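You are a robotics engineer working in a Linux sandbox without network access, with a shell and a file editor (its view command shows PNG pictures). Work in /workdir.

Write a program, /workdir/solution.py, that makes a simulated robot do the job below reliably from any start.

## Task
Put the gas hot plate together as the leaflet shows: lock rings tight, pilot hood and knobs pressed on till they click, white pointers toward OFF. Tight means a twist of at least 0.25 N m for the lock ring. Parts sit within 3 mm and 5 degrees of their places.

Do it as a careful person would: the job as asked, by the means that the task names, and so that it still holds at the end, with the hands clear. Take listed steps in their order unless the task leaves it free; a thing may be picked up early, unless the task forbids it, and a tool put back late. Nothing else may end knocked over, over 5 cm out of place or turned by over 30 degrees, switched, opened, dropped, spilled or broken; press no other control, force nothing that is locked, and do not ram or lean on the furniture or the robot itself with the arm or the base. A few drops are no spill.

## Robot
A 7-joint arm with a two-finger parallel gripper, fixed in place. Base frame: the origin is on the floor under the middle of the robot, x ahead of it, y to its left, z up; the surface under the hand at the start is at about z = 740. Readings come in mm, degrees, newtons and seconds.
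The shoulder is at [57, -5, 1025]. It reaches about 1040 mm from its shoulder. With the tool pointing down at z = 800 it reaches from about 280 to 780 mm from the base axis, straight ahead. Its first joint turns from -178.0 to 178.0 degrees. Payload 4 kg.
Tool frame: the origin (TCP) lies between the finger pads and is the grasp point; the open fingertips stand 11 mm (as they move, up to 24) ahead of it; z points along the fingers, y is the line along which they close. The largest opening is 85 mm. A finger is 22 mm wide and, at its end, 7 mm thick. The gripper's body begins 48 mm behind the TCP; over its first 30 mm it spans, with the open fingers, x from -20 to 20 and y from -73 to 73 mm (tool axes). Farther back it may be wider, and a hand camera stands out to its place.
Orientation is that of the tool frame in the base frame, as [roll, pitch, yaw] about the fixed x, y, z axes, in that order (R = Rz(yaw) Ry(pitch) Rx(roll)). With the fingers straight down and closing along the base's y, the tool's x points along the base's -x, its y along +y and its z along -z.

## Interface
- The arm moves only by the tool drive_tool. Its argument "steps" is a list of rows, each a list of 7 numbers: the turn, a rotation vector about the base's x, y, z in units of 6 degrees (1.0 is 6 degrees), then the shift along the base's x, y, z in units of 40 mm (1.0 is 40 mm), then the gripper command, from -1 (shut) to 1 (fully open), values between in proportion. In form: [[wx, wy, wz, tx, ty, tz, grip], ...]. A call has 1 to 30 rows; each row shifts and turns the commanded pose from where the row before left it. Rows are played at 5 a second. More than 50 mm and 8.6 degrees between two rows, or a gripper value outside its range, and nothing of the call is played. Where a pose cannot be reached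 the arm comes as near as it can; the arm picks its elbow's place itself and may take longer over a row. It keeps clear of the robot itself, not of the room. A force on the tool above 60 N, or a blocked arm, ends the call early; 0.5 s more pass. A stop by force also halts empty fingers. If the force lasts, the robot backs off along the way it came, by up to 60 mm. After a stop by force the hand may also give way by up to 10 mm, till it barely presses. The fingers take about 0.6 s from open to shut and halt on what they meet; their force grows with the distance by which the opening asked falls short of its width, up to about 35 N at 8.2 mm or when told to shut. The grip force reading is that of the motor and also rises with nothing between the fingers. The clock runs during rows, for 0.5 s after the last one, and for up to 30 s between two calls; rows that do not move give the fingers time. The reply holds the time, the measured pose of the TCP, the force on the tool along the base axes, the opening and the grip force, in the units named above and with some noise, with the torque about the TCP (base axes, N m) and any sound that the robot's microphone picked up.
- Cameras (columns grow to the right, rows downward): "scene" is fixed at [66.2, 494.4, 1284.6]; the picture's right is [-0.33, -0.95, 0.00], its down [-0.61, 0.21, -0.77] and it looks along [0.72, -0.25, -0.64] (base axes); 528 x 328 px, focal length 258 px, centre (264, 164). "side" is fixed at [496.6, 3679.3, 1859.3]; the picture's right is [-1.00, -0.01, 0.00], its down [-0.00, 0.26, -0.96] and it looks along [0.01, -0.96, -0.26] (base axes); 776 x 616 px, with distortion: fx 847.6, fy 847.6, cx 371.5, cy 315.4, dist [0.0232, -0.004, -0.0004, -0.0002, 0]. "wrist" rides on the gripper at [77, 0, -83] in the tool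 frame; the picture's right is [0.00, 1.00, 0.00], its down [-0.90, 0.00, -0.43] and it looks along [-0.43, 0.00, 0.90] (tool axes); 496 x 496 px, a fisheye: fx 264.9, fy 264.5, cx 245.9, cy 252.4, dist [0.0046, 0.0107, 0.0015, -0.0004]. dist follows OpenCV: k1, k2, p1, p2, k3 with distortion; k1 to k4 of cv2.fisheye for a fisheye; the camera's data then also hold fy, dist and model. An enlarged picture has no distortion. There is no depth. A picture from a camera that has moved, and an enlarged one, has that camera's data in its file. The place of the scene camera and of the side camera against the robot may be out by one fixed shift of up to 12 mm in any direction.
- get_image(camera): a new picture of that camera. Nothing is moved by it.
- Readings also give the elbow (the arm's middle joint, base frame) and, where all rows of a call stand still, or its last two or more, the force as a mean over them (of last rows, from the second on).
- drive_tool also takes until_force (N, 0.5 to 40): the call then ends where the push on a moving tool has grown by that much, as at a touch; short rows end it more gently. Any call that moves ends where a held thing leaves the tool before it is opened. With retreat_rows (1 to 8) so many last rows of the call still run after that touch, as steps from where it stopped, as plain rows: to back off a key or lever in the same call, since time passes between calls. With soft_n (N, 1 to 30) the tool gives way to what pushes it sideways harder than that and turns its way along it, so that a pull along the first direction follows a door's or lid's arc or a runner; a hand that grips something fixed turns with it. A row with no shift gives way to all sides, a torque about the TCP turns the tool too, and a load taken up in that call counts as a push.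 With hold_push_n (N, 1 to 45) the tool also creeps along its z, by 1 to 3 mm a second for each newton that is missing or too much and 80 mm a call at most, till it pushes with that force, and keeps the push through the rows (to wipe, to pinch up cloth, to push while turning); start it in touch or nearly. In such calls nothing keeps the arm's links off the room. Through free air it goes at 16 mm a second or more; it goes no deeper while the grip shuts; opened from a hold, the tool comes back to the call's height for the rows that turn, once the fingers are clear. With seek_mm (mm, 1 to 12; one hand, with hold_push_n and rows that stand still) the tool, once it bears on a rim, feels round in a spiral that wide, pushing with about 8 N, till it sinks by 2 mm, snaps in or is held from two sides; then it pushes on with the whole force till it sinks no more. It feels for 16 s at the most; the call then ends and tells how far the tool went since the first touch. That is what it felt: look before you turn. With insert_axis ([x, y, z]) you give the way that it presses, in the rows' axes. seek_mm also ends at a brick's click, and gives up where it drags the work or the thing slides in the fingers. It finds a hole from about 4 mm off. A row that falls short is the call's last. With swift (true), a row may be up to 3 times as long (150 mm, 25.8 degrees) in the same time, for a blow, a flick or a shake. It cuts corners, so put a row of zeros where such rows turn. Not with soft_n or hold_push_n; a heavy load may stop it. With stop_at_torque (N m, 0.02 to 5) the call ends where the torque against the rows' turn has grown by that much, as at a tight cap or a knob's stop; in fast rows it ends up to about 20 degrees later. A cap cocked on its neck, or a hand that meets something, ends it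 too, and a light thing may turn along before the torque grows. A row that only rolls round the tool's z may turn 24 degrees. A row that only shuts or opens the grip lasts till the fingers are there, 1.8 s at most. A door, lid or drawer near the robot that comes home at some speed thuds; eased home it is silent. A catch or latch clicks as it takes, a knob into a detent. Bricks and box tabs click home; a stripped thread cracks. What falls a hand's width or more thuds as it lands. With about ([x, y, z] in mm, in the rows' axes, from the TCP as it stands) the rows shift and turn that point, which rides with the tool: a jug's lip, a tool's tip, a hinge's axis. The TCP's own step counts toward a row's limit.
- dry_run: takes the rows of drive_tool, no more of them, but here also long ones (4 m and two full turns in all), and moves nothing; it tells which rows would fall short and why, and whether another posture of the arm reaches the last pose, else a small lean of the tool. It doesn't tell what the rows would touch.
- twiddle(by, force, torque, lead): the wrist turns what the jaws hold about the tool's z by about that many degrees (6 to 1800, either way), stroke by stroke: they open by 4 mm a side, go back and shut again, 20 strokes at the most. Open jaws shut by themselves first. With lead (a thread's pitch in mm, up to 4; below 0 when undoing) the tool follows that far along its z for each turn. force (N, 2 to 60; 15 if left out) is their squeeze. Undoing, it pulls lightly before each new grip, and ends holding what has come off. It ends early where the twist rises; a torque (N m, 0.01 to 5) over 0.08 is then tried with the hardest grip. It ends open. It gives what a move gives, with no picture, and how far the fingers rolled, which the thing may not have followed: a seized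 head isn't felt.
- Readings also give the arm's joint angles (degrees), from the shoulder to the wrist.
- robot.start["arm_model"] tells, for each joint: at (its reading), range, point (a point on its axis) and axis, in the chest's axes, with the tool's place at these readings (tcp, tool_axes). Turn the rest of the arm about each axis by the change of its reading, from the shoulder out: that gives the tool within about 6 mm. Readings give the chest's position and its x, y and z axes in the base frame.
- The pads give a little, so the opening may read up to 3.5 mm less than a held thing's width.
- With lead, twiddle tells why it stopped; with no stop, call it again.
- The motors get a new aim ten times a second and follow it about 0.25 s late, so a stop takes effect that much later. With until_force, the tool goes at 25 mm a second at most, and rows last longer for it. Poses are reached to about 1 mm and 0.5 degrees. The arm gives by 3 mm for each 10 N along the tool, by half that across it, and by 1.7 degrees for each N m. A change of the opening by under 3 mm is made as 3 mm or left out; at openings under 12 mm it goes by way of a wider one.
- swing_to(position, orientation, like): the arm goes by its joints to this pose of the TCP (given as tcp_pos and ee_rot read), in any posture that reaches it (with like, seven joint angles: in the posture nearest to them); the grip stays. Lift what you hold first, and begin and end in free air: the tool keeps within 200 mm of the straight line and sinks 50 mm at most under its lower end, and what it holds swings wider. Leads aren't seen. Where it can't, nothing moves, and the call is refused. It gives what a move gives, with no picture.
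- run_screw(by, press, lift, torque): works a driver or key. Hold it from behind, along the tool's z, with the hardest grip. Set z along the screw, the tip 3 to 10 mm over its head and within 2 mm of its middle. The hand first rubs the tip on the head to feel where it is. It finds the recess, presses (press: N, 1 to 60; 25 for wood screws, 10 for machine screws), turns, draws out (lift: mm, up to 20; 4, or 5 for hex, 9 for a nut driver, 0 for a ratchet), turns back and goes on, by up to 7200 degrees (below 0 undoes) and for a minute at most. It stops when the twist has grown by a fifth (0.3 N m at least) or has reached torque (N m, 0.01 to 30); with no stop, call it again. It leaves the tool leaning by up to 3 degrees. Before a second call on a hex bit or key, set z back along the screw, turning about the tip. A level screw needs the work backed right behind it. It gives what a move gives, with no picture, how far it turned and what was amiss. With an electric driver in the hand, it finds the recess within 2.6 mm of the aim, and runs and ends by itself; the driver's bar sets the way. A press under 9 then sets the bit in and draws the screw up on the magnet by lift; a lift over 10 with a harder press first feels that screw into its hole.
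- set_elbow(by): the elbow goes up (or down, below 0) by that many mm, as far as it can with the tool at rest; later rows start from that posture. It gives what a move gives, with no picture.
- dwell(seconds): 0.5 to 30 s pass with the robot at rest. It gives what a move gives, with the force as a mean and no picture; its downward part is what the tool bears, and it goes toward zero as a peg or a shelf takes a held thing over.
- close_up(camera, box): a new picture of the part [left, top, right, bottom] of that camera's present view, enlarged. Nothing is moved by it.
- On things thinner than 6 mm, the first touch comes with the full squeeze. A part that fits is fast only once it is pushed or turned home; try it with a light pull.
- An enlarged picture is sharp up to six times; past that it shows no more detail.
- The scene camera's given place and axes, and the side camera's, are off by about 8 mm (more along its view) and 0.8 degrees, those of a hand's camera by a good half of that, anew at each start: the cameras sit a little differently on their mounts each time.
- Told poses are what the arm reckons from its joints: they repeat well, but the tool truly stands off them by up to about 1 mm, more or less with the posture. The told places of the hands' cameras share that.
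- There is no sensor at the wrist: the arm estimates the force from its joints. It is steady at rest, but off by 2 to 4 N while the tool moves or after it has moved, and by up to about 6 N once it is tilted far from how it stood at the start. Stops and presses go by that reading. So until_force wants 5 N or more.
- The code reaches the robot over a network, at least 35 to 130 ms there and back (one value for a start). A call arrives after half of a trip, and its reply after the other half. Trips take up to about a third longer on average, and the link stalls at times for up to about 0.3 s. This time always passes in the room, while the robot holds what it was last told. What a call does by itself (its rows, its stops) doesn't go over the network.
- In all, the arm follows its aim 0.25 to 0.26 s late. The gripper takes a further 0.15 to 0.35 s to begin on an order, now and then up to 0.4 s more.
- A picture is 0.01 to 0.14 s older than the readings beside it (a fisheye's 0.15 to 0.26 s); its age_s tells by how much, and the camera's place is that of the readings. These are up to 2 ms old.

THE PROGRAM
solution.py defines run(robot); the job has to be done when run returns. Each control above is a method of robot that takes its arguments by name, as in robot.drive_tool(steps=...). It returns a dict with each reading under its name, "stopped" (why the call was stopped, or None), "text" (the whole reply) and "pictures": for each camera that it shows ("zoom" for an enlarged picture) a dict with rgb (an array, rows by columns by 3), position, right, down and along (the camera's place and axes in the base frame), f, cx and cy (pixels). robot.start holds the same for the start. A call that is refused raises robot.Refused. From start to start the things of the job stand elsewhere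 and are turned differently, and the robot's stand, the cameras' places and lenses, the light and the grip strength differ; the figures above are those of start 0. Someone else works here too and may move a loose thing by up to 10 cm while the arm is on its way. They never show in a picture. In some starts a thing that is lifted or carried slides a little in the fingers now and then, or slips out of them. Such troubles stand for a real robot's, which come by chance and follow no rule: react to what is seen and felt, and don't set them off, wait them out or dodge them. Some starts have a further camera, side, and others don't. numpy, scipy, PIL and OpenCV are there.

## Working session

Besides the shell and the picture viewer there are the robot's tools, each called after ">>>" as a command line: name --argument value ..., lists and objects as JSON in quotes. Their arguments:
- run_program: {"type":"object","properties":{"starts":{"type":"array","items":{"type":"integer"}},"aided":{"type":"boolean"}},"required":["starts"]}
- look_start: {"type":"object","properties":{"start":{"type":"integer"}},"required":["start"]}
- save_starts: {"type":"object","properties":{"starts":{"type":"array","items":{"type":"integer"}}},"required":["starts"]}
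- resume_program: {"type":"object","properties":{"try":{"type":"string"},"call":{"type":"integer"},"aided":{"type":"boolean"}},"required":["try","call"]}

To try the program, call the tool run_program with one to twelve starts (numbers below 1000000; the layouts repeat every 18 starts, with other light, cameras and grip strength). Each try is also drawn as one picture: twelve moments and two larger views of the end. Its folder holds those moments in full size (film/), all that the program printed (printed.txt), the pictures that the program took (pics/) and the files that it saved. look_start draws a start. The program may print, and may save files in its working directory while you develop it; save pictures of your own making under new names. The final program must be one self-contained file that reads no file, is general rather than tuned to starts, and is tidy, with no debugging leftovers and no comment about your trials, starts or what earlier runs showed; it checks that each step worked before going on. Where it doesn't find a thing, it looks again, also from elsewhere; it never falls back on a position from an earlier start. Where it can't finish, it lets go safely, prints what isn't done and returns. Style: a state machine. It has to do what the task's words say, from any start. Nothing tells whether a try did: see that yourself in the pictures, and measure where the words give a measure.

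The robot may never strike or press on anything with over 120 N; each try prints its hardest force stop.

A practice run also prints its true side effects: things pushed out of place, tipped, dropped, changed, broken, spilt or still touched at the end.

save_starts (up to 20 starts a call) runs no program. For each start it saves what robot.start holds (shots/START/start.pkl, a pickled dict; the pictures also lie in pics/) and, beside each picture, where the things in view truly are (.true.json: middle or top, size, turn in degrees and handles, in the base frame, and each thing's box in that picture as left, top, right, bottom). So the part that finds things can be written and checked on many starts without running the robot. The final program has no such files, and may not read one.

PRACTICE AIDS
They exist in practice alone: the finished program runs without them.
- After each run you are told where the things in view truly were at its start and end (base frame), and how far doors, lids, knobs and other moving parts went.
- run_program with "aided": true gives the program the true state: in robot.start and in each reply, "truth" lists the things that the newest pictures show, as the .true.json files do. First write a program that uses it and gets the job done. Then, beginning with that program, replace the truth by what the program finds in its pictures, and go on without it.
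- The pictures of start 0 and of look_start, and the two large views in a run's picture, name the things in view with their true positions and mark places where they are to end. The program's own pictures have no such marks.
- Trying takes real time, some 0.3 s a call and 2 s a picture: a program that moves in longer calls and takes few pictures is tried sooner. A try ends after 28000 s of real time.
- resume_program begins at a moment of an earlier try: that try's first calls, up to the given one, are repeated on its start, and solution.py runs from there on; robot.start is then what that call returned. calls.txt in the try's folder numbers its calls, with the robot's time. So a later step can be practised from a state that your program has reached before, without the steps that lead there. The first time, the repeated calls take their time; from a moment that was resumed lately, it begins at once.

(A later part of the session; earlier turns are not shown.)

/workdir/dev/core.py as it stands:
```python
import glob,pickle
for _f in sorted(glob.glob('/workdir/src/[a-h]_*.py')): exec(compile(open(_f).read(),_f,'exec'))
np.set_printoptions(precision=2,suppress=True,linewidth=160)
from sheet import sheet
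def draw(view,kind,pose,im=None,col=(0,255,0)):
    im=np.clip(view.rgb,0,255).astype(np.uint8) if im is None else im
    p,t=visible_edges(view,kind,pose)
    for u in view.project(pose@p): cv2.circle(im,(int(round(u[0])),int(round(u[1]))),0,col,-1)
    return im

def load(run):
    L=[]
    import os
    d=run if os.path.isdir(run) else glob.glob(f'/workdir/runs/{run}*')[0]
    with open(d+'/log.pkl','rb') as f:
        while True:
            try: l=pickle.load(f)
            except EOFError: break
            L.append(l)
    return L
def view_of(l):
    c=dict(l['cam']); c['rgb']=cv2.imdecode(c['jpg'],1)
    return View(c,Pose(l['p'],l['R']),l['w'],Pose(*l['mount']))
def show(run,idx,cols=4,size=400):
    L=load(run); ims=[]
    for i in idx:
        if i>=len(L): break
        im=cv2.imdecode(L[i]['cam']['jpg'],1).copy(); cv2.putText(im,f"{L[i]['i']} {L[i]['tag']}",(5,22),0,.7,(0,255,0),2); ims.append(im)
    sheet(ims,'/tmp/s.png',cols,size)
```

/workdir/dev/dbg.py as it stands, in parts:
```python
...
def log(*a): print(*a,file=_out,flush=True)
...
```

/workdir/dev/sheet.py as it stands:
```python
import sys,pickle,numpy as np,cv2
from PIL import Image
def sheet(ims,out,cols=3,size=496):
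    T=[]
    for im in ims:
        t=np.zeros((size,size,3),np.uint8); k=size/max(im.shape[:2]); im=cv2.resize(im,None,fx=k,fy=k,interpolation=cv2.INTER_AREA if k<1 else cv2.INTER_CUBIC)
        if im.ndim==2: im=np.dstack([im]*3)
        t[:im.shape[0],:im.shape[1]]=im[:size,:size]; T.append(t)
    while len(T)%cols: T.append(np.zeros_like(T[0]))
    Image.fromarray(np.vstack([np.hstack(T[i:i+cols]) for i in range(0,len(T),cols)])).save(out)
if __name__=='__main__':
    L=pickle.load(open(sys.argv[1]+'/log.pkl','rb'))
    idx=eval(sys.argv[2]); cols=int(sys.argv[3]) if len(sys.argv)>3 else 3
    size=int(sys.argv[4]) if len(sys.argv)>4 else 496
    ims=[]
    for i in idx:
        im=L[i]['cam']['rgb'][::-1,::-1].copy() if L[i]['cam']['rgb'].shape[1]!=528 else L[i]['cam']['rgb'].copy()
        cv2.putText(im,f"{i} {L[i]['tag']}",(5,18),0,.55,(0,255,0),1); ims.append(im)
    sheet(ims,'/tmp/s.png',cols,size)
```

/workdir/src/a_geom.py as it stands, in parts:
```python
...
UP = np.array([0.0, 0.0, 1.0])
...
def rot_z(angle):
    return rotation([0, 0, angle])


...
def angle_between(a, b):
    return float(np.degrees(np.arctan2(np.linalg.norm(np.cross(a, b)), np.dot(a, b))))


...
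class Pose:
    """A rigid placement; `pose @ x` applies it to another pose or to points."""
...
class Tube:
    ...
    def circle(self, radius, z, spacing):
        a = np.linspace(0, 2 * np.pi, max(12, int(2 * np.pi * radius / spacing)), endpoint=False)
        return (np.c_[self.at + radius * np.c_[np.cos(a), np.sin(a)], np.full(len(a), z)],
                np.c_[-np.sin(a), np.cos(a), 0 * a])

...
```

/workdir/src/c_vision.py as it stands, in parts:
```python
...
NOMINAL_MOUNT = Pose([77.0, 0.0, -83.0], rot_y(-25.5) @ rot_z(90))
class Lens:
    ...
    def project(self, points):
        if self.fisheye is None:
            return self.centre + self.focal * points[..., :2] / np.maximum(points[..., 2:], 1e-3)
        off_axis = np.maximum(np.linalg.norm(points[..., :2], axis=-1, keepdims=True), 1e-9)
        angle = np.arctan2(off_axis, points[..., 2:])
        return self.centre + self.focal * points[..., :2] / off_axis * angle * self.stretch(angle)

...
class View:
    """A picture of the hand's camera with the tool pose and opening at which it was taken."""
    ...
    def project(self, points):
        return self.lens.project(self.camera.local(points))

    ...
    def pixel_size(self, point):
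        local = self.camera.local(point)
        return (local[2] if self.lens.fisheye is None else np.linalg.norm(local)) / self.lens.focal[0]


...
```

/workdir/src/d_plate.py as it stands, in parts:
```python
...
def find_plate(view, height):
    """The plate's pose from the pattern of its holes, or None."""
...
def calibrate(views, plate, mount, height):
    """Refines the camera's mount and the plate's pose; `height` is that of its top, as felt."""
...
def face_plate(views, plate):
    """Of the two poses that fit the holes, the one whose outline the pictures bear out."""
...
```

View /tmp/s.png

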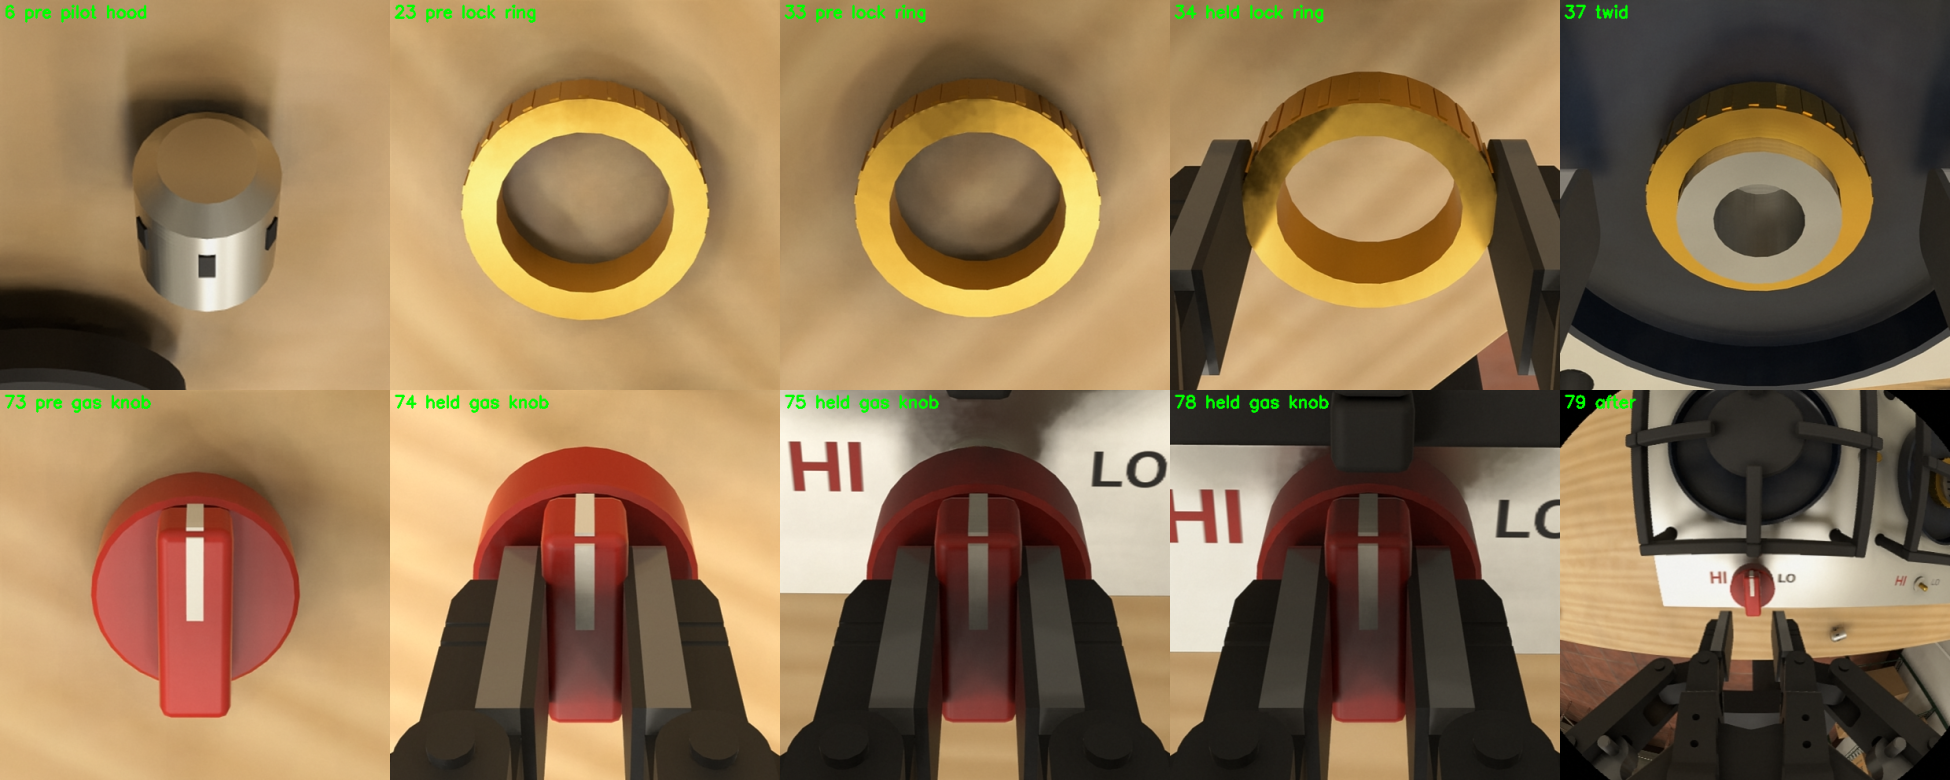

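```bash
cd /workdir; sed -n '29,37p' runs/011_start19/trace.txt | cut -c1-200; n=$(grep -n "pic 23" runs/011_start19/trace.txt | cut -d: -f1); sed -n "$((n-3)),$((n+8))p" runs/011_start19/trace.txt | cut -c1-200; grep "twiddle" runs/011_start19/trace.txt | cut -c1-300 | tail -3
```

```text
#29 drive_tool 7 {'until_force': 8} 55.1 [400.1, -81.0, 767.9] [179.9, 35.1, -84.1] F [-1.0, -0.3, 2.1] T [-0.29, -0.22, -0.14] w 31.8 0.1 q [-30.0, 47.9, 8.7, 108.0, -37.9, 57.4, -16.6]
#30 drive_tool 1  56.3 [400.1, -81.1, 768.0] [179.9, 35.1, -84.1] F [-1.0, -0.3, 1.9] T [-0.29, -0.22, -0.13] w 17.8 30.8 mean force: [-1.04, -0.29, 2.03] q [-30.0, 47.9, 8.7, 108.1, -37.9, 57.4, -16.
#31 dwell  {'seconds': 0.5} 57.4 [400.1, -81.1, 768.0] [179.9, 35.1, -84.1] F [-1.0, -0.3, 2.0] T [-0.3, -0.22, -0.15] w 17.8 30.6 mean force: [-1.04, -0.3, 2.03] q [-30.0, 47.9, 8.7, 108.1, -37.9, 57
#32 drive_tool 6  59.2 [400.6, -81.5, 807.7] [179.9, 35.1, -84.1] F [-0.7, 0.9, -0.7] T [-0.15, -0.11, -0.41] w 17.8 30.6 q [-29.2, 42.9, 9.9, 107.7, -35.8, 62.1, -19.9]
#33 dwell  {'seconds': 0.5} 60.3 [400.5, -81.5, 807.7] [179.9, 35.1, -84.1] F [-0.8, 0.8, -0.8] T [-0.15, -0.13, -0.41] w 17.8 30.2 mean force: [-0.74, 0.74, -0.78] q [-29.2, 42.9, 9.9, 107.7, -35.8, 
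#34 close_up pic 7 held pilot hood
#35 drive_tool 6  62.2 [400.0, -81.7, 900.4] [179.9, 35.0, -84.1] F [-0.3, 2.0, 0.5] T [-0.55, 0.12, -0.3] w 17.1 0.1 q [-27.7, 32.3, 11.9, 104.3, -31.5, 73.9, -27.7]
#36 drive_tool 18  62.9 [402.9, -81.4, 899.8] [-178.7, 34.0, -82.3] F [-2.0, 0.4, 0.1] T [-0.35, -0.24, -0.24] w 0.0 23.8 heard: thud stopped in row 1: the held thing left the tool; the commanded pose
#37 swing_to   70.0 [601.0, -3.0, 899.7] [179.8, -56.8, -0.3] F [-1.0, -0.4, 1.2] T [-0.19, 0.07, 0.06] w 0.0 23.9 q [-1.2, 32.7, -1.1, 137.3, -0.7, -46.7, 1.0]
#179 drive_tool 21  251.4 [474.1, 487.6, 904.9] [-179.9, 0.0, 49.6] F [0.0, 0.6, 0.1] T [-0.27, -0.05, 0.01] w 85.0 0.0 q [49.9, 52.3, 1.1, 50.1, -1.0, 77.6, 0.5]
#180 drive_tool 6  253.2 [474.2, 487.4, 823.1] [-179.8, 0.0, 49.6] F [-1.0, -0.4, 1.1] T [-0.35, -0.19, 0.02] w 85.0 0.0 q [49.7, 56.5, 0.7, 56.7, -0.8, 66.8, 0.6]
#181 dwell  {'seconds': 0.5} 254.3 [474.6, 487.6, 823.9] [-179.8, 0.0, 49.6] F [-0.8, -0.5, 0.8] T [-0.36, -0.16, 0.0] w 85.0 0.0 mean force: [-0.81, -0.54, 0.72] q [49.7, 56.5, 0.7, 56.7, -0.8, 66.8,
#182 close_up pic 23 pre lock ring
#183 drive_tool 4  255.9 [473.2, 488.0, 787.7] [-179.8, 0.0, 49.6] F [-0.5, 0.6, 1.5] T [-0.15, -0.16, -0.05] w 61.9 0.0 q [49.8, 58.9, 0.6, 58.4, -0.8, 62.7, 0.5]
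#184 drive_tool 7 {'until_force': 8} 257.9 [473.4, 488.0, 763.3] [-179.8, 0.0, 49.6] F [-0.4, 0.2, 0.5] T [-0.08, -0.08, -0.03] w 61.9 0.0 q [49.8, 60.8, 0.6, 59.2, -0.8, 60.0, 0.5]
#185 drive_tool 1  259.7 [473.8, 488.3, 764.3] [-180.0, -0.1, 49.5] F [-0.3, 0.7, 2.9] T [-0.05, -0.14, -0.11] w 0.0 25.1 mean force: [-0.48, 0.26, 1.71] q [49.9, 60.7, 0.7, 59.1, -0.7, 60.0, 0.3]
#186 dwell  {'seconds': 0.5} 260.8 [473.8, 488.3, 764.3] [-180.0, -0.1, 49.5] F [-0.3, 0.8, 2.9] T [-0.06, -0.15, -0.1] w 0.0 25.2 mean force: [-0.38, 0.86, 2.88] q [49.9, 60.7, 0.7, 59.2, -0.7, 60.0,
#187 drive_tool 6  262.6 [474.0, 487.8, 803.6] [179.9, -0.1, 49.5] F [-1.1, 2.2, -0.5] T [-0.44, -0.03, -0.28] w 0.0 24.9 q [49.8, 57.7, 0.6, 57.9, -0.5, 64.3, 0.2]
#188 dwell  {'seconds': 0.5} 263.7 [473.8, 487.6, 803.1] [179.9, 0.0, 49.5] F [-1.1, 2.3, -0.6] T [-0.46, -0.02, -0.28] w 0.0 24.7 mean force: [-1.12, 2.13, -0.55] q [49.8, 57.8, 0.6, 57.9, -0.5, 64.3
#189 close_up pic 24 held lock ring
#190 drive_tool 6  265.8 [474.1, 487.7, 900.2] [179.9, -0.1, 49.5] F [-0.7, 0.2, -0.9] T [-0.28, -0.11, -0.25] w 0.0 25.1 q [49.7, 52.4, 0.4, 50.8, -0.3, 76.7, 0.1]
#260 twiddle  {'by': 90, 'force': 15, 'torque': 0.7, 'lead': 1.5} 487.1 [618.9, -95.9, 841.0] [179.7, 0.6, -128.7] F [-0.8, 1.1, 1.8] T [-0.3, -0.16, -0.15] w 70.0 0.0 mean force: [-1.04, 1.17, 2.33] fingers rolled: 90.0 strokes: 2 q [6.0, 48.1, 30.7, 77.4, -26.4, 61.6, -99.8]
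#261 twiddle  {'by': 90, 'force': 15, 'torque': 1.0, 'lead': 1.5} 503.6 [619.5, -95.4, 842.2] [179.2, 0.8, -157.9] F [-0.2, -0.2, 0.2] T [-0.23, -0.02, -0.03] w 70.0 0.2 mean force: [-0.16, -0.03, 0.19] fingers rolled: 90.0 strokes: 2 q [9.1, 49.3, 37.3, 77.8, -32.2, 63.4, -124.9]
#262 twiddle  {'by': 90, 'force': 15, 'torque': 1.4, 'lead': 1.5} 519.4 [619.4, -94.5, 843.0] [179.3, -0.1, 173.0] F [0.0, 1.0, -0.3] T [-0.23, -0.13, 0.12] w 69.3 0.2 mean force: [-0.23, 0.94, -0.23] fingers rolled: 90.0 strokes: 2 q [12.3, 51.2, 43.9, 77.4, -37.0, 66.2, -151.1]
```

```bash
cd /workdir; python3 - <<'E'
import sys; sys.path.insert(0,'/workdir/dev')
from core import *
L=load('008'); plate=Pose([619.91,-3.02,809.9],rot_z(-89.9)); ims=[]
def circ(v,im,c,r,z,col):
    a=np.linspace(0,6.28,40)
    for u in v.project(plate@np.c_[c[0]+r*np.cos(a),c[1]+r*np.sin(a),0*a+z]): cv2.circle(im,(int(round(u[0]*2+.5)),int(round(u[1]*2+.5))),1,col,-1)
for i,c,C in ((8,(0,0),((9,0),(9,4))),(24,(-92,0),((17,22),(12.5,22),(17.6,3))),(26,(-92,0),((17,22),(12.5,22),(17,24))),(33,(92,0),((17,22),(9,22)))):
    v=view_of(L[i]); im=cv2.resize(np.clip(v.rgb,0,255).astype(np.uint8),None,fx=2,fy=2)
    for (r,z),col in zip(C,((0,255,0),(0,0,255),(255,0,255))): circ(v,im,c,r,z,col)
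    ims.append(im)
for run in ('003_start0','004_start0'):
    print(run,[(i,l['tag']) for i,l in enumerate(pickle.load(open(f'/workdir/runs/{run}/log.pkl','rb')))])
sheet(ims,'/tmp/s.png',4,490)
E
```

```text
003_start0 [(0, ''), (1, 'leaf'), (2, 'leaf'), (3, 'leaf'), (4, 'leaf'), (5, 'leaf'), (6, 'leaf'), (7, 'leaf'), (8, 'leaf'), (9, 'leaf'), (10, 'leaf'), (11, 'plate'), (12, 'post'), (13, 'pilot'), (14, 'post'), (15, 'stem'), (16, 'stem')]
004_start0 [(0, 'hood'), (1, 'grate'), (2, 'knob'), (3, 'ring'), (4, 'bowl'), (5, 'shead'), (6, 'lcap'), (7, 'scap'), (8, 'lhead'), (9, 'lhead'), (10, 'scap'), (11, 'lcap'), (12, 'shead'), (13, 'bowl'), (14, 'ring'), (15, 'knob'), (16, 'grate'), (17, 'hood')]
```

View /tmp/s.png

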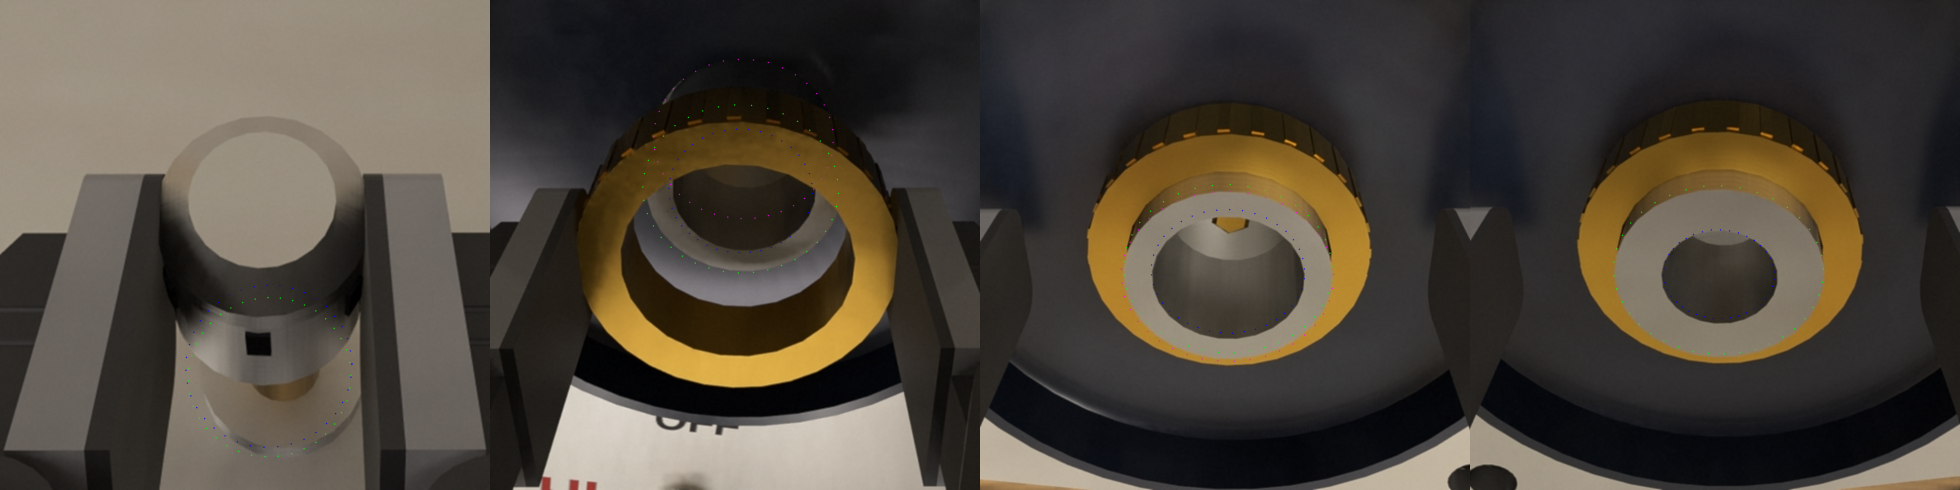

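```bash
cd /workdir; cat > /tmp/t3.py <<'E'
import sys; sys.path.insert(0,'/workdir/dev')
from core import *
L=pickle.load(open(f'/workdir/runs/005_start0/log.pkl','rb'))
V=[View(l['cam'],Pose(l['p'],l['R']),85,NOMINAL_MOUNT) for l in L]
m,plate=calibrate(V,find_plate(V[0],810),NOMINAL_MOUNT,810); plate=face_plate(V,plate)
L=pickle.load(open(f'/workdir/runs/003_start0/log.pkl','rb')); ims=[]
def circ(v,im,c,r,z,col,u0,k):
    a=np.linspace(0,6.28,50)
    for u in v.project(plate@np.c_[c[0]+r*np.cos(a),c[1]+r*np.sin(a),0*a+z]): cv2.circle(im,tuple(int(round(x)) for x in (u-u0+.5)*k-.5),1,col,-1)
for i,c,C in ((13,(0,0),((8,0),(8,4),(3.5,17))),(15,(-92,-112),((9,0),(9,3.5),(3,13.5))),(16,(92,-112),((9,0),(9,3.5),(3,13.5)))):
    l=L[i]; v=View(l['cam'],Pose(l['p'],l['R']),85,m)
    for cc in (c,(-c[0],c[1])):
        u=v.project(plate@[*cc,6])
        if 0<u[0]<496 and 0<u[1]<496: c=cc; break
    h=int(18/v.pixel_size(plate@[*c,6])); u0=np.round(u).astype(int)-h; k=600/(2*h)
    im=cv2.resize(np.clip(v.rgb,0,255).astype(np.uint8)[u0[1]:u0[1]+2*h,u0[0]:u0[0]+2*h],(600,600),interpolation=cv2.INTER_CUBIC)
    for (r,z),col in zip(C,((0,255,0),(0,0,255),(255,0,255))): circ(v,im,c,r,z,col,u0,k)
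    ims.append(im); print(angle_between(v.camera.p-plate@[*c,0],UP))
sheet(ims,'/tmp/s.png',3,600)
E
python3 /tmp/t3.py
```

```text
/workdir/src/d_plate.py:40: RuntimeWarning: Mean of empty slice.
  count = np.sum(gaps < 9) - gaps[gaps < 9].mean() / 9
numpy/_core/_methods.py:144: RuntimeWarning: invalid value encountered in scalar divide
  ret = ret.dtype.type(ret / rcount)
Traceback (most recent call last):
  File "/tmp/t3.py", line 16, in <module>
    im=cv2.resize(np.clip(v.rgb,0,255).astype(np.uint8)[u0[1]:u0[1]+2*h,u0[0]:u0[0]+2*h],(600,600),interpolation=cv2.INTER_CUBIC)
cv2.error: OpenCV(4.12.0) /io/opencv/modules/imgproc/src/resize.cpp:4208: error: (-215:Assertion failed) !ssize.empty() in function 'resize'
```

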